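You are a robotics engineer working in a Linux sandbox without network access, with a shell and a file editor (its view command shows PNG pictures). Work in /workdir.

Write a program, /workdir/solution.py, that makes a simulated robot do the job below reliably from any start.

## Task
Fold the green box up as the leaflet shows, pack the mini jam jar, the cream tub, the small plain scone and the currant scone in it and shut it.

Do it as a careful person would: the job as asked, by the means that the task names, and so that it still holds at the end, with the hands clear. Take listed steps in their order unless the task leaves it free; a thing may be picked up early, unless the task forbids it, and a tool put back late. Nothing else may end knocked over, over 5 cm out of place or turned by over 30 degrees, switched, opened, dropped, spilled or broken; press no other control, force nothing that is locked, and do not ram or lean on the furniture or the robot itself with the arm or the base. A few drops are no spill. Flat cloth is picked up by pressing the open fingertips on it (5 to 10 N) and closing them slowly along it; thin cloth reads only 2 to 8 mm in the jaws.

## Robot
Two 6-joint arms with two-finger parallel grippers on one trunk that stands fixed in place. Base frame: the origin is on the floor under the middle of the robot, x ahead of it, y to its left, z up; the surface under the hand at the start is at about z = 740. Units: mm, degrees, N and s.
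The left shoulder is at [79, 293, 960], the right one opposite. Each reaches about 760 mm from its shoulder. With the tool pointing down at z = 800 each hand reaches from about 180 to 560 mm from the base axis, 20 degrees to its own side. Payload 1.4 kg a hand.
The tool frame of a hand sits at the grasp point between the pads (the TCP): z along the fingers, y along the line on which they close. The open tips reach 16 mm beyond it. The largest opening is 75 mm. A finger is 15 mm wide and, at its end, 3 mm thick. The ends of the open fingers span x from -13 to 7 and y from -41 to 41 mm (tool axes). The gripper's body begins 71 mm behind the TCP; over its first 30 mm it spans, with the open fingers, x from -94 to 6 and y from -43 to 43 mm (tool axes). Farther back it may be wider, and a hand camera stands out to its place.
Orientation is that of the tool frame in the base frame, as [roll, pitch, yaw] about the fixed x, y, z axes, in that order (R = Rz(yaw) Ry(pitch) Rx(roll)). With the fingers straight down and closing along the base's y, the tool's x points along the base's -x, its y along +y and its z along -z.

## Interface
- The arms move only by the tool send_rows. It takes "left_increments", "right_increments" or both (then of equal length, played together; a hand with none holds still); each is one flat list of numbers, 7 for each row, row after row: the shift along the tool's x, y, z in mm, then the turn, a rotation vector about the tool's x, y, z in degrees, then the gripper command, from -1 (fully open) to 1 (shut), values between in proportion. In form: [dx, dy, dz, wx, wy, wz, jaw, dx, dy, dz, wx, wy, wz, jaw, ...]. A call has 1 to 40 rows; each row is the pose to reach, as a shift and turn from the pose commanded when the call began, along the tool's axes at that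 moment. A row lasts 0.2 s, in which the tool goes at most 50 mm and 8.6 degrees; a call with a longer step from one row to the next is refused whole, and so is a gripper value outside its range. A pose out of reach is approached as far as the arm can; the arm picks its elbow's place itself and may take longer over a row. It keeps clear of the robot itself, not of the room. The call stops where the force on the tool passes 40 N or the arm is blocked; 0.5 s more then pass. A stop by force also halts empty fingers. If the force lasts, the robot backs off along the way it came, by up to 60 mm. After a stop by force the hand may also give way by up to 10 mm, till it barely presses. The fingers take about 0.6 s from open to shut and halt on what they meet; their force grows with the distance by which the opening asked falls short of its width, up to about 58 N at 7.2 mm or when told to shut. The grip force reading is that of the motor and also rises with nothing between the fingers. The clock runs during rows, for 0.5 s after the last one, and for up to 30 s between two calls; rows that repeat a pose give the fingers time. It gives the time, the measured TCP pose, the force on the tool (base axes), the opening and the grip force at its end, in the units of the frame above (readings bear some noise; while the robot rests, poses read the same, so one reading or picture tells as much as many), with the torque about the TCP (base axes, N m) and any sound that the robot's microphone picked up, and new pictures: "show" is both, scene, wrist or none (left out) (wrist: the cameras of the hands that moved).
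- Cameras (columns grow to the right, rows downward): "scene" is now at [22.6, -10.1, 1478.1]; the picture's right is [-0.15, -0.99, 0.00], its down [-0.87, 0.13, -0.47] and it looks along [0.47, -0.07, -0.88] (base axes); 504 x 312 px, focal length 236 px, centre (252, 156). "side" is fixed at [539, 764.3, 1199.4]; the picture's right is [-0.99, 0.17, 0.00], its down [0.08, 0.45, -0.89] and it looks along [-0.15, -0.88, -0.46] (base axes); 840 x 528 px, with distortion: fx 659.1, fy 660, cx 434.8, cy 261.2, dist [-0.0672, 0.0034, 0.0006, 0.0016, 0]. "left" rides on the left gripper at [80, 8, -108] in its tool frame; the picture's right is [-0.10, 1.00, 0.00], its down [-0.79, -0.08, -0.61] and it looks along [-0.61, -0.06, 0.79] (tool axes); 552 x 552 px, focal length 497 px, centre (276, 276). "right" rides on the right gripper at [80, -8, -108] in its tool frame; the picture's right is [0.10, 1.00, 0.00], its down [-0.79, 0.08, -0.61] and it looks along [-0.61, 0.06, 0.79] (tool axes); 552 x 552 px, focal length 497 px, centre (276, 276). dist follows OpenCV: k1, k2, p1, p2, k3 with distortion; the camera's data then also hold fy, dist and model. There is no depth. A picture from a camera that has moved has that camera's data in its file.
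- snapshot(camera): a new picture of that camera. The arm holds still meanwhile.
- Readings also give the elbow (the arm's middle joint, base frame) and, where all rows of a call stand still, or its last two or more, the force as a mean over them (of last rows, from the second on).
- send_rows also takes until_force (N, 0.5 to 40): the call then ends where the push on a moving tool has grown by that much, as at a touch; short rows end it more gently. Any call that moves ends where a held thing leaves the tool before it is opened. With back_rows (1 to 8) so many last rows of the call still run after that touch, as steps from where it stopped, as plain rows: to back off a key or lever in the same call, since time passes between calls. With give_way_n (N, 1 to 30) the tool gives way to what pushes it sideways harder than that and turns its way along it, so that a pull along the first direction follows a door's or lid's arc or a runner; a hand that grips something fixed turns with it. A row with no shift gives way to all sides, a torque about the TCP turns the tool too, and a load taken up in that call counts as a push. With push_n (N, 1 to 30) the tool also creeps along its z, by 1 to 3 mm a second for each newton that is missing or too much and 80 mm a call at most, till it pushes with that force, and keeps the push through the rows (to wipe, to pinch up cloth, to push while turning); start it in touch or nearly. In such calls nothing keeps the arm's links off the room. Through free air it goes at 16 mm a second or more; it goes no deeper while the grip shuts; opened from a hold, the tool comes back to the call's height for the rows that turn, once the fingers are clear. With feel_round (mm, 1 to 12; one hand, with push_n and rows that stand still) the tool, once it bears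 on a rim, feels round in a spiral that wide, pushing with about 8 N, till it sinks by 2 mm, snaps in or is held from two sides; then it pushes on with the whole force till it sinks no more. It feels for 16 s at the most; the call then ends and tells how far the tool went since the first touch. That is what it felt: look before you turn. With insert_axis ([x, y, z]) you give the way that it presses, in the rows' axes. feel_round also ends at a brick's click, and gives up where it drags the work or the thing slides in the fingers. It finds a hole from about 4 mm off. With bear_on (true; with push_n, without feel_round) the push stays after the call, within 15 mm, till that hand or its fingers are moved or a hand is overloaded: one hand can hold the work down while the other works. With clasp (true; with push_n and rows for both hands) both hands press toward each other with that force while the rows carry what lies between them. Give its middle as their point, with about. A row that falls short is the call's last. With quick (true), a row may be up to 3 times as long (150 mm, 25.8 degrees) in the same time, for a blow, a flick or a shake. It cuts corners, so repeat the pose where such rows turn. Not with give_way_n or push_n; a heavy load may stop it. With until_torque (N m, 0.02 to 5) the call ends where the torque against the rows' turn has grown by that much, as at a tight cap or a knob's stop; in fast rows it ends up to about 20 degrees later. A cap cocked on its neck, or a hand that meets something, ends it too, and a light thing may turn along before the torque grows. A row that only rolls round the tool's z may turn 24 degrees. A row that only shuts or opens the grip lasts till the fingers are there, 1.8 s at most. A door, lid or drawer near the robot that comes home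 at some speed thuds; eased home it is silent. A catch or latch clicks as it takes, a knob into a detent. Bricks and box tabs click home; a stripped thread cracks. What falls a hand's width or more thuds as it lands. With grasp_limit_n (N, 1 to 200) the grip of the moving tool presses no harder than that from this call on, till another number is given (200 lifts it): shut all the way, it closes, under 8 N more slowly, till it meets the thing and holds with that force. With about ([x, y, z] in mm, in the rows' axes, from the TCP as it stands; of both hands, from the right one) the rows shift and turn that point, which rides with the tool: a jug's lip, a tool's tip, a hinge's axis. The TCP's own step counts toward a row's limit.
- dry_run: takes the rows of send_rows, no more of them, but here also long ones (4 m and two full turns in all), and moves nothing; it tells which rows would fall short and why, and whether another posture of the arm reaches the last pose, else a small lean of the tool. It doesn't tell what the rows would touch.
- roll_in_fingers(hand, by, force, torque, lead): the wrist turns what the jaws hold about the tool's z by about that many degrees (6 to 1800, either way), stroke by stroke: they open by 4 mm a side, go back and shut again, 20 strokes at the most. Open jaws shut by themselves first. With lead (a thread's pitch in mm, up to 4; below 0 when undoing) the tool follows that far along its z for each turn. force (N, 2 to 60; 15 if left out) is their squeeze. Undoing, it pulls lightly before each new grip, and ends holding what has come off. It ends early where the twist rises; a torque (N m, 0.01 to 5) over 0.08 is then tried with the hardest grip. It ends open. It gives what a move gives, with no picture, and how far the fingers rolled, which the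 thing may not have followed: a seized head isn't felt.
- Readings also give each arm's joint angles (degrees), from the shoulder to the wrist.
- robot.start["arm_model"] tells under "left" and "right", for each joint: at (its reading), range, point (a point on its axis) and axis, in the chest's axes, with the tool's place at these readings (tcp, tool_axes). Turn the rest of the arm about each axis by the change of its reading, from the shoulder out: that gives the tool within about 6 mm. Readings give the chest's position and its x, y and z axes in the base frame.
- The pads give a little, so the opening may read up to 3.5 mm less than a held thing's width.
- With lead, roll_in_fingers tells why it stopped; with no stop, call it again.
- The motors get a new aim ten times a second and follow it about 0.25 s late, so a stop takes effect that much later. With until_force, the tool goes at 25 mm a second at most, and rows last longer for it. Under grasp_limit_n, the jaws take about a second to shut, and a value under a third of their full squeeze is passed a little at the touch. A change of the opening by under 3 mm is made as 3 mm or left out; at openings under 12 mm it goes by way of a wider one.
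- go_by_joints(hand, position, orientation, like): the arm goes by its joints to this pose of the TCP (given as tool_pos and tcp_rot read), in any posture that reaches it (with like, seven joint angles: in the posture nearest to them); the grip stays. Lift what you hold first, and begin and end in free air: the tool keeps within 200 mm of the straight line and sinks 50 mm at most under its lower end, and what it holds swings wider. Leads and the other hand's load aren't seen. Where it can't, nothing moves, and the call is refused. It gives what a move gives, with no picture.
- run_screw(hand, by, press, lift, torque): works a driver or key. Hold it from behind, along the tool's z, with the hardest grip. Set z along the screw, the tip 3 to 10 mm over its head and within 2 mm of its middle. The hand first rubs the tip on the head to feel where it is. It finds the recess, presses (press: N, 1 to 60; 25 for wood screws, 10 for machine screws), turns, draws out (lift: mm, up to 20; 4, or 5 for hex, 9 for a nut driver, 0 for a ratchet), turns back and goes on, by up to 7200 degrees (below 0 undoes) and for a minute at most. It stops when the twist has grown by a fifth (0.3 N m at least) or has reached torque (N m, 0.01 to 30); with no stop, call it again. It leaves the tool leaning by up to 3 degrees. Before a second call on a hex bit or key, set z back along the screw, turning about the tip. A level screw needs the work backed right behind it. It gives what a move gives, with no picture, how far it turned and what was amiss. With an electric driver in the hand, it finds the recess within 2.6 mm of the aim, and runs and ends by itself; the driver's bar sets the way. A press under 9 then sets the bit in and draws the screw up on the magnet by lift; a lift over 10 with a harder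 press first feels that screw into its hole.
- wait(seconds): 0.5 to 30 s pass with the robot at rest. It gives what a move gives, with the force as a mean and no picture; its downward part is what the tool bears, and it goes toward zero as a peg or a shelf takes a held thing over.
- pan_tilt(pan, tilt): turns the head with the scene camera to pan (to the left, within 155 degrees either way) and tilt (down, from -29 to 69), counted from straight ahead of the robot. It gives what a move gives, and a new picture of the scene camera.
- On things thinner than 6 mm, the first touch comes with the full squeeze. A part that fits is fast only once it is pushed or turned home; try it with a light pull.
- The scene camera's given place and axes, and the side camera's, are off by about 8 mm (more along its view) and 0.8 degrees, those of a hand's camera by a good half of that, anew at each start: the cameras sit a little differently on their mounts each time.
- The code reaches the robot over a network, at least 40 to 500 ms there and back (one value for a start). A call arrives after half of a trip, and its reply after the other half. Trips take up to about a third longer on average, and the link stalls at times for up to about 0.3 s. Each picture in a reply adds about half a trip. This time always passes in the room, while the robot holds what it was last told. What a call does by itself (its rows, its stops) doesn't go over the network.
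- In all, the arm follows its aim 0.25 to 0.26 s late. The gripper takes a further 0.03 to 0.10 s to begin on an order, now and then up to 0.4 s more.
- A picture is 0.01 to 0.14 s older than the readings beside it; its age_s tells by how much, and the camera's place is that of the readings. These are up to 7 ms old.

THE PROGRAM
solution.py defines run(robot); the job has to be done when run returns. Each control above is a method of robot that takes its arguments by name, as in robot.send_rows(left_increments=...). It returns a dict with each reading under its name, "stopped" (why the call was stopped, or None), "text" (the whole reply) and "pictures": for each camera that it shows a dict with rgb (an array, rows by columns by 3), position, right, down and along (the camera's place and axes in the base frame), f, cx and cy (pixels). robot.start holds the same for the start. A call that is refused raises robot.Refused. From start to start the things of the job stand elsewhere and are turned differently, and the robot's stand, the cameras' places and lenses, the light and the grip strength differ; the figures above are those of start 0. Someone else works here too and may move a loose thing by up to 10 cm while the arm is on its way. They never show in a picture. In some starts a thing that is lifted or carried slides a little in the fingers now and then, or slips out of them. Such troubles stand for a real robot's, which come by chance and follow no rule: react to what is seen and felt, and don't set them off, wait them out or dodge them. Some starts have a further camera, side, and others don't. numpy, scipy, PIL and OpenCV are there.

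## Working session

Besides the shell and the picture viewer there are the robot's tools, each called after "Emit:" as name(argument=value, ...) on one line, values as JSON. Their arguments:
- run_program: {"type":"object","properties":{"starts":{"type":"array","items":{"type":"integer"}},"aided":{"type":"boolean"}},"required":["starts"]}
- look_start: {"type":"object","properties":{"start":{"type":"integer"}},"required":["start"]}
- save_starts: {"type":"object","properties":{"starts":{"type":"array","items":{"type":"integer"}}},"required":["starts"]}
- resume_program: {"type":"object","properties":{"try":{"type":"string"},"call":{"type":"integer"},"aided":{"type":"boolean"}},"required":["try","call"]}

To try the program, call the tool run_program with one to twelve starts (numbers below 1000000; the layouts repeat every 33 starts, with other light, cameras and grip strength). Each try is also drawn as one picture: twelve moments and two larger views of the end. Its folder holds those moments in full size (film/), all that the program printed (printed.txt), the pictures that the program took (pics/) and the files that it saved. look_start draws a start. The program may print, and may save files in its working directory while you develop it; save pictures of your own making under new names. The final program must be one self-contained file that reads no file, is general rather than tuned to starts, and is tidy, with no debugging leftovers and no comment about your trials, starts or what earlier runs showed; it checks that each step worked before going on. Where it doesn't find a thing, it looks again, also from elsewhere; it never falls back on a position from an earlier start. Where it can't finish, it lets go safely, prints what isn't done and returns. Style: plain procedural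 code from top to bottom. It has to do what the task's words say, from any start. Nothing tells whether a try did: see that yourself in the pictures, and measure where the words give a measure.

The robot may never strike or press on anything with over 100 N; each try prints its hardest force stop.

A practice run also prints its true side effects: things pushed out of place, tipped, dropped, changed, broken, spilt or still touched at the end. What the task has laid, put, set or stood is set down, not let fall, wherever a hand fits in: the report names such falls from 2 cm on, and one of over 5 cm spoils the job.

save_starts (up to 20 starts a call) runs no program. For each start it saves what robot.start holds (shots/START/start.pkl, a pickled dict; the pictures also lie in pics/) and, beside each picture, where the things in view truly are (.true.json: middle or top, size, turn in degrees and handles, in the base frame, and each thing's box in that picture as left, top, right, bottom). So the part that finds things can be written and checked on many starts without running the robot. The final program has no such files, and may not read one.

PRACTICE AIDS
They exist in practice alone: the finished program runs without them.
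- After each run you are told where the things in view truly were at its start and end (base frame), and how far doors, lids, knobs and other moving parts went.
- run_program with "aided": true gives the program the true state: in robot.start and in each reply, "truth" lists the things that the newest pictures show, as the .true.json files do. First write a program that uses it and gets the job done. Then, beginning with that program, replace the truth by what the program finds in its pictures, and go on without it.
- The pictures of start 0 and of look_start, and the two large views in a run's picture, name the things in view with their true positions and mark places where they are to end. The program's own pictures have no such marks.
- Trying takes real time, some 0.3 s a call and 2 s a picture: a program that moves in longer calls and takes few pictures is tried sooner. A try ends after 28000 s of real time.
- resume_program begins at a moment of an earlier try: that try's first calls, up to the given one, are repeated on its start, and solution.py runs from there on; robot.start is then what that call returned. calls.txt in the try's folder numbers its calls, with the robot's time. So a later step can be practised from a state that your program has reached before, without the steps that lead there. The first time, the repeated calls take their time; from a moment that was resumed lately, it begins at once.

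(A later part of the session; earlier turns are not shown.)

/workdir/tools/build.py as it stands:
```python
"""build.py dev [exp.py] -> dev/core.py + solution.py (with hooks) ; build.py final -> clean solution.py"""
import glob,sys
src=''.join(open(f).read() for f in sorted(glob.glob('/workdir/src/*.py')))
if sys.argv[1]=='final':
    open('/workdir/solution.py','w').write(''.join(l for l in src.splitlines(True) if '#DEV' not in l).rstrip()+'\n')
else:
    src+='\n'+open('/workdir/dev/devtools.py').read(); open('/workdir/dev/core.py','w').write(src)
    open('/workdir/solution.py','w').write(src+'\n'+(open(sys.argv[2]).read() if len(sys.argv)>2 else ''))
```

```bash
cd /workdir && cat src/h_shut.py src/e_find.py
```

```text
# ---------------------------------------------------------------- packing

# The places in the box, back row first, and the leans with which a hand gets down to each row.
BACK_LEANS, FRONT_LEANS = (44, 47), (19, 24, 28)
SLOTS_IN_BOX = (((-42, 24), BACK_LEANS), ((18, 24), BACK_LEANS), ((44, -22), FRONT_LEANS), ((-16, -22), FRONT_LEANS))


def pack_next(slot, leans):
    """Put the handiest of the things that are still out at a place in the box. Returns its name."""
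    waiting = [name for name in THINGS if name not in S.packed]
    find_things(waiting)
    costs = {name: [best_grasp(name, S.things[name], HANDS, row)[0] for row in (leans, FRONT_LEANS)]
             for name in waiting}
    name = min(waiting, key=lambda n: 2 * costs[n][0] - min(costs[n][1], 15))
    held = pick(name, HANDS, leans) if costs[name][0] < 20 else None
    if held is None:
        park(name, 1000 * (np.linalg.norm(TABLE - S.x[BOX][:2], axis=2) < 250))
        return None
    hand, lean = held
    side = np.sign(to_box(tip(hand))[0])
    beside, edge, over, p = (grasp_pose(place, 0, lean, z=z) for place, z in (
        ((side * 225, -25), 66), ((side * 160, -25), 98), ((slot[0], min(slot[1], -5)), 98),
        (slot, TIPS_UP + CARD + 1)))
    over[4] = p[4] = -8 * np.round(slot[0] / 45)
    if carry(hand, name, on_box(beside)):
        study([take("scene")])
    beside, edge, over, p = map(on_box, (beside, edge, over, p))
    bring(hand, edge, over)
    if set_down(hand, name, changed(p, z=58), p):
        move(hand, changed(over, gap=here(hand)[6]), changed(beside, z=140), step=25)
    return name


def filled(slot):
    """Whether the head camera sees something other than green card at a place in the box."""
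    rest()
    shot = glance()
    points = [on_box(pose(slot[0] + x, slot[1] + y, 33))[:3] for x in range(-12, 13, 4) for y in range(-8, 13, 4)]
    log("filled", np.mean(sample(shot.green, project(shot, np.array(points))) < 0.11))  #DEV
    return np.mean(sample(shot.green, project(shot, np.array(points))) < 0.11) > 0.5


def pack():
    rest()
    glance()
    for slot, leans in SLOTS_IN_BOX:
        for _ in range(6):
            name = pack_next(slot, leans)
            if filled(slot) and name:
                break
        else:
            raise Failed("the things could not be put in the box")
        S.things[name] = on_box(pose(*slot, 0))[:2]
        S.packed.append(name)
        save(f"packed{len(S.packed)}")  #DEV


# ---------------------------------------------------------------- wings, tuck flap and lid

def tuck_grip(hand, lid, tuck, gap=0, force=0):
    """The jaws on the tuck flap, pushing toward the lid's crease."""
    s, angles = SIDE[hand], {"lid": lid, "tuck": tuck}
    p = astride(angles, "tuck", (s * 55, TUCK_Y + 32), 90 - s * 60, -s, gap)
    way = on_panel(angles, "lid", (s * 55, LID_Y))[0] - p[:3]
    return changed(p, push=way / np.linalg.norm(way) * force)


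def hold_tuck(hand):
    for _ in range(3):
        p = tuck_grip(hand, crease("lid"), crease("tuck"), 50)
        away = -tool_pose(p)[1][:, 2]
        travel(hand, changed(p, 75 * away), 150)
        move(hand, p, step=25)
        set_jaws(hand, 0)
        state(hand, "tuck")  #DEV
        if grips_card(hand):
            move(hand, tuck_grip(hand, -1, 0, 0, 5), step=10)
            expect_crease("lid", -1, 1.5)
            expect_crease("tuck", 0, 2)
            return
        leave_tuck(hand)
        glance(("lid", -20, 30))
    raise Failed("the lid could not be gripped")


def leave_tuck(hand, gap=40):
    p = changed(here(hand), gap=gap)
    move(hand, changed(here(hand)), p, p, changed(p, -75 * tool_pose(p)[1][:, 2]), step=20)


def fold_wing(hand):
    """Get behind a wing and press it flat on the lid, so that it stays turned in."""
    s, name = SIDE[hand], hand + " wing"

    def at(angle, force=0):
        heading, tilt = (np.interp(angle, (0, 90, 172), v) for v in ((7, -20, -68), (54, 54, 48)))
        return touch({name: angle}, name, (s * (WING_X + 43), LID_Y + 62), -5, s * 85,
                     (s * tilt * cos(heading), tilt * sin(heading)), force)

    for _ in range(3):
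        start = min(crease(name), 60) - 14
        travel(hand, changed(at(start), box_shift(s * 55, -30, 10)), 140)
        move(hand, changed(at(start), box_shift(s * 35, 0, 0)), at(start), step=25)
        move(hand, *[at(a, np.interp(a - start, (0, 35, 70, 190), (0, 1, 1.8, 2.6)))
                     for a in np.arange(start + 20, 165, 20)], at(172, 2.6), at(172, 2.6), step=14)
        peek("flat", "scene+" + hand)  #DEV
        move(hand, at(150, 1), at(120), at(85), changed(at(85), box_shift(s * 50, -30, 20)), step=20)
        expect_crease(name, 97, 2)
        inspect(hand, (name, 0, 110))
        if crease(name) > 88:
            return
    raise Failed(f"the {name} does not stay in")


def fold_wings():
    """One hand holds the lid up by its tuck flap while the other folds a wing. Last, bend the flap."""
    hold_tuck("right")
    fold_wing("left")
    hold_tuck("left")
    leave_tuck("right")
    fold_wing("right")
    move("left", *[tuck_grip("left", lid, tuck, 0, 5) for lid, tuck in ((-3, 15), (-5, 45), (-6, 70), (-6, 86))],
         step=12)
    peek("bent", "scene+right")  #DEV
    move("left", tuck_grip("left", -4, 64, 0, 2), tuck_grip("left", -2, 46), step=12)
    leave_tuck("left", 30)
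    expect_crease("lid", -2, 4)
    expect_crease("tuck", 40, 4)
    inspect("left", ("lid", -15, 20), ("tuck", 0, 70))


def press_side(hand):
    """Hold the box down by the top of a side wall."""
    s = SIDE[hand]
    p = on_box(pose(s * 99.5, -22, 68, 0, (s * 27, -5)))
    travel(hand, changed(p, z=80), 130)
    move(hand, p, changed(p, push=-8 * Z), changed(p, push=-18 * Z), step=8)


def crush_tuck(hand):
    """Push the tuck flap's edge toward the lid's crease, which bends the flap and not the lid."""
    def at(lid, tuck, force=0, short=0):
        angles = {"lid": lid, "tuck": tuck}
        edge = on_panel(angles, "tuck", (0, 307.8), -1.5)[0]
        way = on_panel(angles, "lid", (0, LID_Y))[0] - edge
        way /= np.linalg.norm(way)
        p = on_box(pose(0, 0, 0, 0, (SIDE[hand] * 22, -max(lid + tuck - 128, 0)), bear=15))
        return changed(p, edge - p[:3] - tool_pose(p)[1] @ (-21.4, 0, -15.4) - way * short, push=way * force)

    lid, tuck = crease("lid"), crease("tuck")
    before, after = at(lid + 5, tuck, short=15), at(17, 55, short=15)
    travel(hand, changed(before, box_shift(90, -60, -10)), 150)
    move(hand, changed(before, box_shift(0, -30, 0)), at(lid + 3, tuck, short=8), at(lid + 3, tuck), step=25)
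    for stage in ((17, tuck + 6, 1.5), (24, max(tuck + 12, 70), 2.2), (24, 95, 2.5), (24, 117, 3.5), (24, 117, 5)):
        move(hand, at(*stage), step=10)
        peek(stage, "scene+" + hand)  #DEV
    move(hand, at(22, 100, 1), at(17, 62), after, changed(after, box_shift(30, -45, 0)), step=15)
    expect_crease("lid", 0, 5)
    expect_crease("tuck", 57, 3)
    inspect(hand, ("lid", -15, 30), ("tuck", 30, 80))


def cage_pose(hand, lid, tuck, effort=0, slack=0):
    """One fingertip on the tuck flap, with the push that holds both creases; the other over the lid."""
    s, angles = SIDE[hand], {"lid": lid, "tuck": tuck}
    lean = s * np.interp(lid, (0, 50), (32, 12)), -np.interp(lid, (0, 66), (8, 30))
    p = touch(angles, "tuck", (s * 35, TUCK_Y + 34), -1.5, s * 90, lean, 0, 0, -s)
    place, axes = on_panel(angles, "lid", (0, 200), -1.5)
    gap = (place - p[:3]) @ axes[:, 2] / (-s * tool_pose(p)[1][:, 1] @ axes[:, 2]) + slack
    levers = [np.cross(axes[:, 0], p[:3] - on_panel(angles, name, (0, y))[0])
              for name, y in (("lid", LID_Y), ("tuck", TUCK_Y))]
    moments = 56 + 0.8 * lid - 45 * sin(lid), 1.9 * min(20 + tuck - crease("tuck"), 28 + 0.4 * tuck)
    return changed(p, gap=np.clip(gap, 0, 75), push=effort * np.linalg.pinv(levers) @ moments)


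def lid_pose(hand, angle, lean, force=0, gap=75):
    """The fingertip that is farther from the robot on the lid."""
    s = SIDE[hand]
    return touch({"lid": angle}, "lid", (s * 35, LID_Y + 82), -1.5, s * 90, (s * 12, -lean), force, gap, s)


def enter_tuck(hand):
    """Steer the tuck flap in behind the front wall, and take the lid over with the other finger.
    Returns whether the hand got so far."""
    s, lid, tuck = SIDE[hand], crease("lid"), crease("tuck")
    p = changed(cage_pose(hand, lid, tuck), gap=55)
    travel(hand, changed(p, box_shift(s * 60, -110, 0), z=238), 238)
    move(hand, changed(p, z=238), p, step=15)
    tucks = np.interp(range(15), (-1, 1, 4, 9, 12, 14), (tuck, 80, 100, 111, 111, 106))
    if not steer(hand, [cage_pose(hand, angle, tucks[k], 1, max(12 - 3 * k, 0))
                        for k, angle in enumerate(np.linspace(max(lid, 0), 72, 16)[1:])]):
        p = changed(here(hand), tip(hand) - here(hand)[:3], gap=75)
        move(hand, p, p, changed(p, box_shift(s * 30, -20, 0), z=238), step=10)
        return False
    save("entered")  #DEV
    p = here(hand)
    p[:3], p[7] = p[:3] + tool_pose(p)[1][:, 1] * p[7] * p[6], -p[7]
    S.arm[hand].goal = p
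    move(hand, lid_pose(hand, 73, 10, 2, p[6] + 4), step=5)
    state(hand, "over"); peek("", "scene+" + hand)  #DEV
    expect_crease("lid", 77, 3)
    return True


def press_lid(hand):
    for angle, force in ((crease("lid"), 2), (85, 3), (90, 4), (90, 9)):
        move(hand, lid_pose(hand, angle, 8, force), step=5)
        state(hand, angle); peek("", "scene+" + hand)  #DEV
    let_go(hand, 75, (SIDE[hand] * 40, -20, 100))


def lift_lid(hand):
    """Raise the lid again with a finger under the tuck flap's edge."""
    def at(lid, below=0, force=0):
        edge = on_panel({"lid": lid}, "tuck", (SIDE[hand] * 30, 307.8))[0]
        p = on_box(pose(0, 0, 0, SIDE[hand] * 90, (SIDE[hand] * 12, -42)))
        way = on_panel({"lid": lid}, "lid", (0, 0))[1][:, 2]
        return changed(p, edge - p[:3] + 20 * tool_pose(p)[1][:, 2] - (7 + below) * Z, push=-way * force)

    lid = crease("lid")
    travel(hand, changed(at(lid, 12), box_shift(40, -32, 0)), 170)
    move(hand, at(lid, 12), step=15)
    move(hand, *[at(a, 0, 1) for a in np.linspace(lid, -14, 7)], step=12)
    peek("lifted", "scene+" + hand)  #DEV
    move(hand, at(5), at(15, 10), changed(at(15, 10), box_shift(40, -50, 0)), step=15)
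    expect_crease("lid", 2, 5)
    inspect(hand, ("lid", -15, 60), ("tuck", 30, 90))


def close_lid():
    """The left hand holds the box while the right one shuts it."""
    for _ in range(5):
        press_side("left")
        if crease("lid") > 64:
            travel("right", lid_pose("right", crease("lid") - 12, 8), 170)
            press_lid("right")
        else:
            if crease("lid") > 15:
                lift_lid("right")
            if crease("tuck") < 52:
                crush_tuck("right")
            save("tuck")  #DEV
            if enter_tuck("right"):
                press_lid("right")
        if lid_is_shut():
            return
    raise Failed("the lid does not stay shut")


def lid_is_shut():
    let_go("left", 0, (-20, 0, 90))
    rest("left")
    expect_crease("lid", 90, 2)
    expect_crease("tuck", 66, 2)
    inspect("right", ("lid", 9, 92), ("tuck", 36, 110))
    return crease("lid") > 86


def shut():
    fold_wings()
    save("wings")  #DEV
    close_lid()
    rest()


# ---------------------------------------------------------------- the job

def withdraw(hand):
    """Put back what a hand carries, let go and get clear."""
    if S.held and S.held[0] == hand:
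        _, name, p = S.held
        carry(hand, name, p)
        set_down(hand, name, p)
    p = changed(here(hand), gap=max(here(hand)[6], 35))
    move(hand, changed(here(hand)), p, p, p, eased(hand, changed(p, z=max(p[2], 170))), step=20, grasp_limit_n=200)
    rest(hand)


def run(robot):
    set_up(robot)
    steps = {"laid out": get_ready, "folded": fold_box, "packed": pack, "shut": shut}
    try:
        for name, step in list(steps.items()):
            step()
            del steps[name]
            save(name.replace(" ", "_"))  #DEV
    except (Failed, robot.Refused) as trouble:
        print(f"Not done: the box is not {', '.join(steps)}. Reason: {trouble}.")
        note_failure()  #DEV
        for hand in HANDS:
            try:
                withdraw(hand)
            except (Failed, robot.Refused):
                print(f"The {hand} hand could not get clear.")
# ---------------------------------------------------------------- seeing the table

# For each kind of thing: its radius and the band of heights in which it has its colour.
KINDS = {"jar": (21.5, 30, 42), "tub": (26, 30, 35), "scone": (24.5, 20, 34)}
THINGS = {"jar": "jar", "tub": "tub", "first scone": "scone", "second scone": "scone"}
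CELL = 4.0
TABLE = np.stack(np.meshgrid(np.arange(-700, 700, CELL), np.arange(100, 900, CELL)), -1)


def disc(radius, cell, smear=np.zeros(2)):
    """A round kernel, drawn out by the smear to either side."""
    count = int((radius + np.linalg.norm(smear)) / cell) + 1
    offsets = np.stack(np.meshgrid(*[np.arange(-count, count + 1) * cell] * 2), -1)
    nearest = np.clip(offsets @ smear / (smear @ smear + 1e-9), -1, 1)[..., None] * smear
    return np.clip((radius - np.linalg.norm(offsets - nearest, axis=2)) / cell + 0.5, 0, 1).astype(np.float32)


def summed(image, kernel):
    return cv2.filter2D(np.float32(image), -1, kernel, borderType=cv2.BORDER_CONSTANT)


def plan_view(shot, places, z):
    """A picture laid out at a height: its red and its yellow beyond the wood's, and what shows.
    The cameras bleach what is bright; that is undone, so that hues hold in sunlight."""
    pixels = project(shot, np.dstack([places, np.full(places.shape[:2], z)]))
    cell = places[0, 1, 0] - places[0, 0, 0]
    colours = np.array([cv2.GaussianBlur(sample(shot.smooth[..., k], pixels, 100), (0, 0), 2 / cell)
                        for k in range(3)])
    red, green, blue = np.log(colours) - np.log(1 - 0.75 * (colours / 259) ** 2.2) / 2.2
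    red, yellow = red - green, green - blue
    seen = (sample(shot.hidden, pixels, 1) == 0) & (np.linalg.norm(places - shot.eye[:2], axis=2) < 7 * shot.eye[2])
    wood = seen & (red > 0.1) & (red < 0.48) & (yellow > 0.3)
    tint = (np.median(red[wood]), np.median(yellow[wood])) if wood.sum() > 0.2 * seen.sum() else (0.3, 0.54)
    view = SimpleNamespace(red=red - tint[0], yellow=yellow - tint[1], seen=seen)
    view.wood = seen & (abs(view.red + 0.04) < 0.13) & (abs(view.yellow) < 0.16)
    view.card = seen & (sample(shot.green, pixels) > 0.13) & (view.yellow > -0.55)
    view.busy = np.hypot(*np.gradient(np.log(colours[1]), cell)) > 0.03
    view.glare = (colours[0] > 243) & (colours[2] > 170)
    return view


def thing_scores(shot, kind, places):
    """How well a thing of this kind fits at each place, and how cluttered it is there."""
    radius, low, top = KINDS[kind]
    cell, z, near = places[0, 1, 0] - places[0, 0, 0], (low + top) / 2, shot.camera != "scene"
    view = plan_view(shot, places, z)
    green = summed(view.card, disc(7, cell)) > 0.5
    if kind == "tub":
        match = np.clip((-view.red - view.yellow - 0.92 + 0.18 * (near & ~green)) / 0.15, 0, 1) * ~view.card
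    elif kind == "jar":
        match = np.clip((view.red - view.yellow - 0.22) / 0.15, 0, 1) * (view.red > -0.08)
    else:
        plain = view.wood & (view.red > -0.07)
        around = summed(view.red * plain, disc(80, cell)) / (summed(plain | view.card, disc(80, cell)) + 1)
        match = np.clip((view.red - around - 0.01) / 0.07, 0, 1) * (view.yellow > -0.14) * (view.red < 0.4)
        match, radius = np.maximum(match, view.glare), radius - 3
    clutter = np.where(view.seen, (view.busy | ~view.wood) & ~green, 0.35 * near)
    smear = near * (places.mean((0, 1)) - shot.eye[:2]) * (top - z) / (shot.eye[2] - z)

    def share(image, inner, outer, least):
        kernel, hole = disc(outer, cell, smear), disc(inner, cell, smear) * (inner > 0)
        kernel -= np.pad(hole, (len(kernel) - len(hole)) // 2)
        return summed(image, kernel) / np.maximum(summed(view.seen, kernel), least * kernel.sum())

    match = match * view.seen
    return (share(match, 0, radius, 0.7) - share(match, radius + 3, radius + 16, 0.5),
            share(clutter, radius + 22, radius + 50, 1 if near else 0.5))


def spot_things(shot, kind, places, least, likely=(), shyness=0.8):
    """The places of things of a kind, best first. Less will do at a likely place, and in clutter it takes more."""
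    (fit, clutter), found = thing_scores(shot, kind, places), []
    scores = fit - shyness * clutter
    for place in likely:
        scores += 0.2 * (np.linalg.norm(places - place, axis=2) < 18)
    while len(found) < 4 and scores.max() > least:
        away = np.linalg.norm(places - places[np.unravel_index(scores.argmax(), scores.shape)], axis=2)
        weights = np.maximum(fit - 0.85 * fit[away < 15].max(), 0) * (away < 15)
        found.append(np.tensordot(weights, places) / weights.sum())
        scores[away < 42] = 0
    return found


def find_blank(shot):
    """The place and turn at which the flat blank covers the picture's green best, and how well."""
    view = plan_view(shot, TABLE, CARD)
    green = np.where(view.card, 1.0, -1.0 * view.seen)
    steps = np.arange(-81, 82) * CELL
    patch, best = np.stack(np.meshgrid(steps, steps), -1), (0, None)
    for yaw in range(-180, 180, 3):
        shape = np.float32(panel_at(turned(patch, -yaw)) >= 0)
        scores = summed(green, shape) / shape.sum()
        if scores.max() > best[0]:
            best = (scores.max(), (*TABLE[np.unravel_index(scores.argmax(), scores.shape)], yaw))
    return best


def on_blank(places, box, margin):
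    """Which cells of the table's map lie within a margin of the flat blank."""
    inside = panel_at(turned(places - box[:2], -box[2])) >= 0
    return ndimage.distance_transform_edt(~inside) * CELL < margin


def map_room(shot):
    """Map how far each place is from the table's edges and from whatever else stands on it."""
    view = plan_view(shot, TABLE, 0)
    ours = on_blank(TABLE, S.x[BOX], 16)
    for place in S.things.values():
        shadow = shot.eye[:2] + (place - shot.eye[:2]) * shot.eye[2] / (shot.eye[2] - 20)
        ours |= np.linalg.norm(TABLE - shadow, axis=2) < 52
    taken = ndimage.binary_opening(~view.wood & ~ours, np.ones((2, 2)))
    taken |= view.busy & ~ours & (summed(taken & view.seen, disc(44, CELL)) > 12)
    taken = ndimage.binary_closing(np.pad(taken, 9, "edge"), disc(28, CELL) > 0.5)[9:-9, 9:-9]
    S.floor_room = ndimage.distance_transform_edt(~taken) * CELL
    front = int(np.percentile(np.argmax(~taken[:, 100:250], axis=0), 70))
    S.table_front = TABLE[front, 0, 1]
    S.table_end = TABLE[0, -1, 0] - CELL * np.median(np.argmax(~taken[front + 8:front + 70, ::-1], axis=1))
    taken[:front + 8] = False
    hidden = ndimage.binary_dilation(~view.seen, iterations=8)
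    taken = taken[tuple(ndimage.distance_transform_edt(hidden, return_indices=True)[1])]
    S.air_room = (ndimage.distance_transform_edt(~taken) - ndimage.distance_transform_edt(taken)) * CELL


def room(distances, places):
    cells = (np.asarray(places)[..., :2] - TABLE[0, 0]) / CELL
    return ndimage.map_coordinates(distances, [cells[..., 1:], cells[..., :1]], order=1, mode="nearest")[..., 0]
```

```bash
cd /workdir && ls runs/124_start2212 runs/124_start2207; grep -n "put\|closed\|grasp\|carry\|filled" runs/124_start2212/log.txt | tail -40; tail -30 runs/124_start2207/log.txt
```

```text
runs/124_start2207:
cal.pkl
calls.txt
failed.pkl
film
film.png
fold_first_ear.pkl
fold_front_wall.pkl
fold_left.pkl
fold_right.pkl
folded.pkl
laid_out.pkl
lock_sides.pkl
log.txt
moves.txt
one.pkl
packed1.pkl
pics
printed.txt
solution.py
stand_back_wall.pkl
start_back_wall.pkl
study

runs/124_start2212:
cal.pkl
calls.txt
entered.pkl
film
film.png
fold_first_ear.pkl
fold_front_wall.pkl
fold_left.pkl
fold_right.pkl
folded.pkl
laid_out.pkl
lock_sides.pkl
log.txt
moves.txt
one.pkl
packed.pkl
packed1.pkl
packed2.pkl
packed3.pkl
packed4.pkl
pics
printed.txt
shut.pkl
solution.py
stand_back_wall.pkl
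start_back_wall.pkl
study
tuck.pkl
wings.pkl
14:#33 grasp jar 1.8 right 17 22
17:#39 closed jar 16.6 r tip [-217.   348.1   11. ] err [-0.2 -1.6 -1. ] F [ 0.  -0.7  2. ] gap 42.3 
19:#40 carry 40 0 220 1.0
20:#43 put jar 17.2 r tip [-370.8  506.9   11.9] err [ 1.3 -3.7  0.9] F [-1.  -1.1  3.6] gap 42.3 
22:#47 grasp tub 2.3 right -2 22
25:#54 closed tub 12.3 r tip [-381.6  358.1   10.9] err [-0.3 -0.3 -1.1] F [-0.3 -2.5  0.8] gap 50.8 
27:#55 carry 40 0 37 1.0
28:#58 put tub 12.9 r tip [-407.   386.4   11.1] err [ 0.9 -1.3  0.1] F [ 0.8 -0.5  1. ] gap 50.8 
30:#62 grasp first scone 3.6 left 37 32
33:#68 closed first scone 3.2 l tip [196.3 -98.4  10.3] err [ 0.5 -1.3 -1.7] F [-0.8  1.5  2.1] gap 42.0 
35:#69 carry 40 0 398 1.0
36:#72 put first scone 2.7 l tip [-90.  180.5  13.5] err [ 2.3 -0.3  2.5] F [ 0.1 -0.8  1.3] gap 41.6 
38:#76 grasp first scone 2.5 right 41 22
43:#84 closed first scone 3.1 r tip [-80.1 177.9  10.9] err [-0.6 -1.3 -1.1] F [ 1.5 -3.7  0.4] gap 41.3 
45:#85 carry 66 0 490 3.0
46:#88 put first scone 4.2 r tip [-474.1  472.8   10.1] err [ 1.5 -2.2 -0.9] F [-0.2 -0.1  1.1] gap 41.3 
204:#414 grasp second scone 4.5 left 9 44
207:#420 closed second scone 2.9 l tip [-391.8  271.3   11.5] err [ 0.5 -1.1 -0.5] F [-0.4 -0.1  0.4] gap 43.0 
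208:#421 carry 40 0 337 1.0
211:#426 put second scone 1.7 l tip [-41.   28.2  16.2] err [ 1.  -0.9  1.2] F [-1.3 -1.   2.8] gap 43.0 
214:#431 filled 1.0
217:#432 grasp jar 3.3 right -18 44
221:#438 grasp jar 4.5 right 15 44
224:#444 closed jar 18.7 r tip [339.5  79.2  10. ] err [-1.5 -2.3 -2. ] F [0.9 0.4 2.1] gap 42.3 
225:#445 carry 40 0 154 1.0
228:#450 put jar 18.3 r tip [19.2 25.5 12.4] err [ 1.1 -3.7 -2.6] F [ 1.6 -2.   3.2] gap 42.3 
231:#455 filled 1.0
234:#456 grasp tub 2.4 right -7 24
237:#463 closed tub 13.0 r tip [358.7 133.9  10.9] err [-1.3 -1.5 -1.1] F [ 0.2 -0.5  2.2] gap 50.8 
238:#464 carry 40 0 209 1.0
241:#469 put tub 12.7 r tip [ 44.4 -22.5  15.4] err [ 0.4 -1.2  0.4] F [0.2 0.1 2.2] gap 50.8 
244:#474 filled 1.0
247:#475 grasp first scone 2.5 right -20 24
250:#482 closed first scone 2.7 r tip [467.7 123.4   9.7] err [-0.7 -1.2 -2.3] F [ 0.4 -0.8  1.1] gap 42.0 
251:#483 carry 40 0 285 1.0
254:#488 put first scone 2.7 r tip [-15.7 -22.5  15. ] err [ 0.3 -1.1 -0. ] F [0.3 1.3 1. ] gap 42.0 
257:#493 filled 1.0
#366 EXTRA {'heard': 'click, click'}
#366 TEXT heard: click, click
#366 12 r tip [92.8 18.5 11.5] err [-6.7 -0.5 -2.5] F [-2.2  0.  11.3] gap 9.8 
#375 aligned [-2.2 15.   0.5] []
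#375 CMP  [-169.7  387.2    0.3] d[-3.7  6.2 -0.7] Fr=88? Ba=90? lOu=90 lTo=90/81 lIn=90/98 lFrEa=90 lBaEa=90? rOu=90 rTo=90/84 rIn=90/96 rFrEa=90 rBaEa=90?
#375 SAVED lock_sides
#375 SAVED folded
#377 aligned [ 2.2  3.8 -0.2] []
#377 CMP  [-169.4  387.2    0.5] d[-3.4  6.2 -0.5] Fr=88? Ba=90? lOu=90 lTo=90/81 lIn=90/98 lFrEa=90 lBaEa=90 rOu=90? rTo=90? rIn=90? rFrEa=90? rBaEa=90?
#378 spotted {'jar': array([267., 356.]), 'tub': array([451., 336.]), 'first scone': array([-520.,  630.]), 'second scone': array([368., 405.])} []
#378 grasp first scone 4.5 left 21 44
#380 close first scone [array([ 2.4, -1.6])] [array([-517.6,  628.2])]
#382 there first scone 0.76 0.76
#384 closed first scone 2.1 l tip [-347.3  248.    12.2] err [ 0.8 -0.5  0.2] F [ 0.  -0.8  0.9] gap 43.5 
#385 carry 40 0 295 1.0
#387 aligned [-1.5  3.  -1.2] []
#387 CMP  [-169.1  387.2    0.5] d[-3.1  6.2 -0.5] Fr=88 Ba=90? lOu=89 lTo=90/81 lIn=90/98 lFrEa=90 lBaEa=90 rOu=89? rTo=90? rIn=90? rFrEa=90? rBaEa=90?
#390 put first scone 1.9 l tip [-41.7  28.8  15.5] err [ 0.3 -0.3  0.5] F [ 0.1 -0.2  1.9] gap 43.5 
#395 aligned [-3.   4.5 -0.8] []
#395 CMP  [-169.2  387.2    0.5] d[-3.2  6.2 -0.5] Fr=88? Ba=90? lOu=89 lTo=90/81 lIn=90/98 lFrEa=90 lBaEa=90 rOu=88? rTo=90? rIn=90? rFrEa=90? rBaEa=90?
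#395 filled 1.0
#395 SAVED packed1
#396 spotted {'jar': array([267., 356.]), 'tub': array([451., 336.]), 'second scone': array([369., 405.])} []
#396 grasp tub 5.3 right -74 44
#397 EXTRA {'the right forearm leant on something, up to 18 N': '', 'stopped in row 12 (right hand)': 'the arm was blocked; the commanded pose is now the measured one'}
#397 STOP pick/travel stopped in row 12 (right hand): the arm was blocked; the commanded pose is now the measured one []
#398 EXTRA {'the right forearm leant on something, up to 10 N': '', 'stopped in row 3 (right hand)': 'the arm was blocked; the commanded pose is now the measured one'}
#398 STOP pick/travel stopped in row 3 (right hand): the arm was blocked; the commanded pose is now the measured one []
#398 FAILED <run_path>.Failed: the right hand's way is barred ['run:2286', 'pack:2050', 'pack_next:2017', 'pick:1244', 'travel:978']
#398 SAVED failed
```

```bash
cd /workdir && ls runs/124_start2212/pics | awk -F_ '$1>=440' | grep png | tr '\n' ' '; cat exp/e24.py; cat tools/x.sh; cat exp/lib.py | head -150
```

```text
444_scene.png 445_right.png 447_scene.png 448_scene.png 450_left.png 452_left.png 457_scene.png 465_scene.png 466_scene.png 468_right.png 470_right.png 472_scene.png 474_right.png 476_right.png 481_scene.png 489_scene.png 490_scene.png 493_right.png 495_right.png 500_scene.png 508_scene.png 509_scene.png 512_right.png 514_right.png 519_scene.png 527_scene.png 537_scene.png 538_left.png 549_scene.png 550_right.png 555_scene.png 556_left.png 568_scene.png 569_right.png 605_scene.png 606_right.png def run(robot):
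    r = robot.start
    for k in range(6):
        print(k, r["clock"], [(r[h + "_finger_gap"], r[h + "_grasp_force"]) for h in HANDS])
        r = robot.wait(seconds=0.5)
#!/bin/bash
# x.sh [exp.py] : build dev solution (src + dev hooks + optional experiment that redefines run)
cd /workdir; python3 tools/build.py dev $1
def hold(hand, p, force=15):
    move(hand, on_box(changed(p, z=70)), on_box(changed(p, z=12)))
    move(hand, on_box(changed(p, z=3)), on_box(changed(p, z=3, push=(0,0,-force))), step=8)
def arc_y(p, y0, a):
    "turn the place of pose p about the crease along x at y0"
    q = p.copy(); r, h = p[1] - y0, p[2] - 1.5
    q[1], q[2] = y0 + r * cos(a) - h * sin(a), 1.5 + r * sin(a) + h * cos(a); return q
def arc_x(p, x0, a):
    s = np.sign(x0); q = p.copy(); r, h = s * (p[0] - x0), p[2] - 1.5
    q[0], q[2] = x0 + s * (r * cos(a) - h * sin(a)), 1.5 + r * sin(a) + h * cos(a); return q
def let_go(hand, z=60):
    p = here(hand); move(hand, changed(p), changed(p, z=z), step=15)
def arc(p, name, a, tilt=0):
    "pose p (box frame, flat blank) swung about a crease of the floor; the push swings along"
    _, point, axis, _ = PANELS[name]; c = np.array([*point, 1.5]); R = turn(axis * a); q = p.copy()
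    q[:3] = c + R @ (p[:3] - c); q[8:11] = R @ p[8:11]; q[4:6] += tilt * np.cross(axis, Z)[:2]; return q
def flat_to_box(point, name, **angles):
    x = np.zeros(SIZE)
    for k, v in angles.items(): x[CREASE[k.replace('_', ' ')]] = v
    R, t = panel_frames(x); k = NAMES.index(name); return R[k] @ (np.array(point) - (0, 0, 1.5)) + t[k], R[k]
def drag(hand, goal, at=(0,0), N=6):
    start=S.x[BOX].copy(); yaw=SIDE[hand]*40-wrap(start[2]-goal[2])/2; p=pose(*at,3,yaw,turned((0,-15),yaw),gap=70)
    move(hand,on_box(changed(p,z=70)),on_box(changed(p,z=10)))
    move(hand,on_box(changed(p,push=(0,0,-N))),step=8); state(hand,'pressed')
    a=on_box(p); S.x[BOX]=goal; b=on_box(p); way=(b-a)[:3]/np.linalg.norm((b-a)[:3])*.5*N
    move(hand,changed(a,push=way-N*Z),changed(b,push=way-N*Z),changed(b,push=-N*Z),step=12,spin=3); state(hand,'dragged')
    move(hand,changed(b),changed(b,z=90),step=15)
    expect(BOX,None,[8,8,3]); fit_box(take(hand)); estimate(); truth()
def lift_ear(hand,name,N=6,alpha=13,top=42,tilt=-.7):
    s=SIDE[hand]; d=1 if 'back' in name else -1
    p=pose(s*157.4,d*89,1,0,(s*alpha,0))
    move(hand,on_box(changed(p,(s*8,0,60))),on_box(changed(p,(s*6,0,12))))
    move(hand,on_box(changed(p,(s*4,0,0),push=(0,0,-2))),on_box(changed(p,push=(-s*N,0,-3))),step=5); state(hand,'preload')
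    move(hand,*[on_box(arc(changed(p,push=(-s*N,0,min(a/14,1)*.8)),name,a,tilt)) for a in np.linspace(0,top,7)],step=10,spin=5); state(hand,'lifted'); peek('',hand)
    move(hand,changed(here(hand)),changed(here(hand),(s*15,0,20)),changed(here(hand),(s*40,0,30)),step=15); peek('released',hand)
def wedge(hand,name,top=35,ly=0):
    s=SIDE[hand]; d=1 if 'back' in name else -1
    p=pose(s*92,d*106,3,0,(s*50,ly))
    move(hand,on_box(changed(p,(s*85,0,50))),on_box(changed(p,(s*65,0,8))))
    move(hand,on_box(changed(p,(s*40,0,0))),on_box(changed(p,(s*15,0,0))),on_box(changed(p,(0,0,2),push=(-s*1,0,0))),step=8); state(hand,'under'); peek('',hand)
    move(hand,*[on_box(changed(arc(changed(p,z=-2),name,a),push=(-s*1.5,-d*3.3*sin(a),3.3*cos(a)*min(a/14,1)))) for a in np.linspace(7,top,5)],step=8); state(hand,'wedged'); peek('',hand); peek()
    move(hand,changed(here(hand),(s*30,0,0)),changed(here(hand),(s*80,0,0))); peek('released',hand)
def on_panel(x,name,point,heading,flip,gap=0,push=(0,0,0),finger=0,off=0,tilt=0):
    "fingertips at a point of the flat blank, tool body toward heading in the panel's plane; flip 1: camera to the left of heading seen from the inner face"
    R,t=panel_frames(x); k=NAMES.index(name); z=-np.array([cos(heading),sin(heading),0]); xx=flip*np.array([-sin(heading),cos(heading),0])
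    A=turn(-flip*xx*tilt)@np.c_[xx,np.cross(z,xx),z]
    return pose_of(R[k]@np.array([*point,off])+t[k],R[k]@A,gap,finger,push)
def mom(h,tag=''): log(tag,'M',TABLE_AXES@S.reply[h+'_moment']*1000,'grip',S.reply[h+'_grasp_force'])
def with_creases(**angles):
    x=S.x.copy()
    for k,v in angles.items(): x[CREASE[k.replace('_',' ')]]=v
    return x
def at(x,name,point,off=0):
    R,t=panel_frames(x); k=NAMES.index(name); return R[k]@np.array([*point,off])+t[k],R[k]
def touch(x,name,point,off,yaw,lean,force=0,gap=0,finger=0):
    place,R=at(x,name,point,off); b=x[BOX][2]
    return pose(*place,yaw+b,turned(lean,b),gap,finger,R[:,2]*force)
def front_grip(hand,angle,gap=0,F=0):
    s=SIDE[hand]; return on_panel(with_creases(front=angle,floor=0),'front',(s*58,-100),-90+s*18,s,gap,(0,0,-F))
def grip_front(hand):
    s=SIDE[hand]; a=crease('front'); p=on_panel(S.x,'front',(s*58,-100),-90+s*18,s,40)
    move(hand,changed(p,z=190),changed(p,-60*tool_pose(p)[1][:,2]),p,step=20); move(hand,*[changed(p,gap=0)]*4); state(hand,'grip')
    move(hand,front_grip(hand,88,0,6),step=10); S.x[CREASE['floor']]=0; S.x[CREASE['front']]=88; state(hand,'down')
def ungrip(hand,up=(0,0,60),gap=40):
    p=changed(here(hand),gap=gap); move(hand,p,p,p,changed(p,up),step=20)
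def front_ear(hand,a0):
    s=SIDE[hand]; n=hand+' front ear'
    P=lambda a,F=0,r=42: touch(with_creases(**{n:a}),n,(s*(99.6+r),-103),-5,s*np.interp(a,(0,170),(-20,15)),(s*12,-8),F)
    move(hand,changed(P(a0-25),z=120),P(a0-25),step=25)
    move(hand,*[P(a,np.clip((a-a0)/70,0,2.5)) for a in np.arange(a0-20,170,15)],P(172,2.5),P(172,2.5),step=14); state(hand,'flat'); peek('',hand)
    move(hand,P(150,1),P(120,0),P(90),changed(P(85),z=110),step=20); peek('rel',hand)
def back_ear(hand):
    s=SIDE[hand]; n=hand+' back ear'; w=crease('back')
    P=lambda a,F=0: touch(with_creases(**{n:a}),n,(s*(99.6+np.interp(a,(0,50),(47,42))),100),np.interp(a,(0,40),(-8,-3)),s*np.interp(a,(0,170),(0,20)),(s*np.interp(a,(0,60,120),(50,38,18)),-10),F)
    a=P(0); a[2]=max(a[2],3)
    move(hand,changed(a,(s*30,0,100)),changed(a,(s*25,0,10)),changed(a,(s*15,0,0)),a,step=20); state(hand,'under'); peek('',hand)
    move(hand,*[P(a,a/70) for a in np.arange(15,170,15)],P(172,3),P(172,3),step=14); state(hand,'flat'); peek('',hand)
    move(hand,P(150,1),P(120,0),P(90),changed(P(85),(s*10,0,60)),step=20); peek('rel',hand)
def ear_grip(hand,th,lean,gap=0,F=0,v=40,u=28,dz=0):
    return on_box(pose(SIDE[hand]*99.6,61.5+v*cos(th)-u*sin(th),1.5+v*sin(th)+u*cos(th)+dz,0,(0,lean),gap,push=(0,0,-F)))
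def side_pose(hand,x,z,lam,gap=0,y=-5,pitch=25,push=(0,0)):
    "outer fingertip at x (outward) and z; tool rolled outward by lam; push (inward, up)"
    s=SIDE[hand]; A=turn(Y*s*lam)@turn(X*pitch)@FINGERS_DOWN
    return on_box(pose_of((s*x,y,z),A,gap,s,(-s*push[0],0,push[1])))
def carry(hand,a,b,limit=5,yaw=0,la=(0,0),lb=(0,0),z=10,yb=None):
    p=pose(*a,z,yaw,la,75); q=pose(*b,z,yaw if yb is None else yb,lb,0)
    move(hand,changed(p,z=100),p,step=25); move(hand,*[changed(p,gap=0)]*8,grasp_limit_n=limit); state(hand,'item'); mom(hand)
    move(hand,changed(p,z=110,gap=0),changed(q,z=110),changed(q,z=z+1),step=25); state(hand,'set')
    move(hand,*[changed(q,gap=75)]*4,changed(q,z=110,gap=75),grasp_limit_n=200)
def flap_pose(hand,a,c,lam,gap=0,force=0,d=36,y=-5,pitch=32,off=None,lift=0):
    s=SIDE[hand]; x=with_creases(**{hand+'_outer':a,hand+'_top':min(max(c/2,c-13),90),hand+'_inner':c-min(max(c/2,c-13),90),'floor':0})
    if off is None: off=-4-26*np.tan(np.radians(max(0,100-lam-a-c)))
    place,R=at(x,hand+' inner',(s*(176+d),y),off)
    A=turn(Z*x[BOX][2])@turn(Y*s*lam)@turn(X*pitch)@FINGERS_DOWN
    if gap is None: gap=np.clip((105-s*to_box(place)[0])/cos(lam),0,70)
    return pose_of(place+Z*lift,A,gap,-s,R[:,2]*force)
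def raise_flap(hand,goal):
    g=OTHER[hand]; s=SIDE[hand]; low=here(g)
    P=lambda a,c=0,F=0,**k: flap_pose(hand,a,c,50,0,F,d=42,pitch=12,y=0,**k)
    shift=np.r_[np.array(goal)-S.x[BOX][:2],0]; move(g,changed(low,(0,0,45)),changed(low,shift+(0,0,45)),step=15); low=changed(low,shift); S.x[BOX][:2]=goal
    p=P(0,off=0,lift=3)
    move(hand,changed(p,(s*45,0,110)),changed(p,(s*45,0,10)),p,step=20); state(hand,'under'); peek()
    move(g,changed(low),changed(low,push=(0,0,-12)),step=12); state(g,'down'); peek()
    move(hand,*[P(a,a/4,a/75) for a in (25,37,50,62,75,88)],step=15); state(hand,'up'); peek()
    move(hand,P(65,10,.3),P(38),changed(P(33),(s*25,0,0)),changed(P(33),(s*25,0,90)),step=20); peek('rel')
def stroke(h,a,b,l0):
    P=lambda th,gap=0,F=0: ear_grip(h,th,l0-(th-a),gap,F,u=33)
    move(h,changed(ear_grip(h,a,-12,36,u=33),(0,-15,70)),P(a,36),step=20); move(h,*[P(a)]*4); state(h,'grasp')
    move(h,*[P(t,0,4) for t in np.linspace(a,b,5)[1:]],step=10,spin=5); state(h,b); peek('')
    return P
def back_now(d): peek('back','side+scene'); a=TRUTH.get('green box back wall',dict(now=d))['now']; return a if a>20 else d
def roll(hand,every=False):
    s=SIDE[hand]; P=lambda *a,**k: flap_pose(hand,*a,**k)
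    move(hand,changed(P(35,0,50,45),(s*25,0,90)),changed(P(35,0,50,45),(s*25,0,0)),P(38,0,50,45),step=20); state(hand,'start'); peek()
    for a in ((65,4,50,45,.6),(90,25,48,52,2),(90,60,42,52,3),(90,90,30,None,3.5),(90,105,24,None,4),(90,125,17,None,4),(90,150,6,None,3)):
        move(hand,P(*a),step=12,spin=4); state(hand,a[:2]); peek('','side+scene')
    save('r'+hand[0])
    move(hand,wall_pose(hand,30,38),wall_pose(hand,9,36),step=12); state(hand,'deep'); peek()
    move(hand,*[wall_pose(hand,9,0)]*6,grasp_limit_n=200); state(hand,'pinch'); peek()
def wall_pose(hand,z,gap,F=0,pitch=30,x=105,y=-4):
    s=SIDE[hand]; return on_box(pose_of((s*x,y,z),turn(X*pitch)@FINGERS_DOWN,gap,s,(0,0,-F)))
def seat_pose(hand,z,gap,F=0,inward=0,pitch=41,y=20):
    s=SIDE[hand]; return on_box(pose_of((s*(99.5-inward),y,z),turn(X*pitch)@FINGERS_DOWN,gap,0,(0,0,-F),82))
def seat(h):
    P=lambda *a,**k: seat_pose(h,*a,**k)
    move(h,P(32,38,inward=14),P(17,36,inward=12),step=12); state(h,'deep')
    move(h,*[P(17,0)]*6,grasp_limit_n=200); state(h,'pinch'); peek()
    move(h,*[P(17,0)]*2,grasp_limit_n=6); state(h,'light'); mom(h)
    for F in (12,17,21,24):
        move(h,P(14,0,F),step=8); state(h,F); heard=S.reply.get('heard',''); peek()
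        if 'click' in heard: break
    move(h,P(14,0,8),step=10,grasp_limit_n=200)
def unseat(h):
    P=lambda *a,**k: seat_pose(h,*a,**k)
    move(h,P(18,0),P(18,30),P(18,30),changed(P(18,30),(0,-20,100)),step=20); peek('free','side+scene')
def side_grip(h,gap,F=0,z=45): return seat_pose(h,z,gap,F,pitch=30,y=-28)
def grip_side(h):
    move(h,changed(side_grip(h,34),(0,-10,80)),side_grip(h,34),step=25); move(h,*[side_grip(h,0)]*3); move(h,changed(side_grip(h,0),push=(0,0,-10))*np.r_[np.ones(11),0],step=10); state(h,'held')
def wing_pose(h,w,F=0,lid=0):
    s=SIDE[h]; n=h+' wing'; az=np.interp(w,(0,90,172),(7,-20,-68)); L=np.interp(w,(0,90,172),(54,54,48))
    return touch(with_creases(**{n:w,'lid':lid}),n,(s*(91.3+43),127.3+62),-5,s*85,(s*L*cos(az),L*sin(az)),F)
def fold_wing(h):
    s=SIDE[h]; P=lambda w,F=0: wing_pose(h,w,F,crease('lid'))
    move(h,changed(P(-18),(s*60,-60,10)),changed(P(-18),(s*35,0,0)),P(-18),step=25); state(h,'behind'); peek()
    for w,F in ((20,1),(50,1.8),(90,2.2),(130,2.4),(160,2.6),(174,3)):
        move(h,P(w,F),step=14); state(h,w); peek('','side+scene')
    move(h,P(150,1),P(120),P(85),changed(P(85),(s*40,-20,20)),step=20); peek('rel','side+scene')
def tuck_grip(h,t,lid,gap=0,F=0,head=30):
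    s=SIDE[h]; x=with_creases(tuck=t,lid=lid); p=on_panel(x,'tuck',(s*55,247.5+32),90-s*(90-head),-s,gap)
    way=at(x,'lid',(s*55,127.3))[0]-p[:3]; return changed(p,push=way/np.linalg.norm(way)*F)
```

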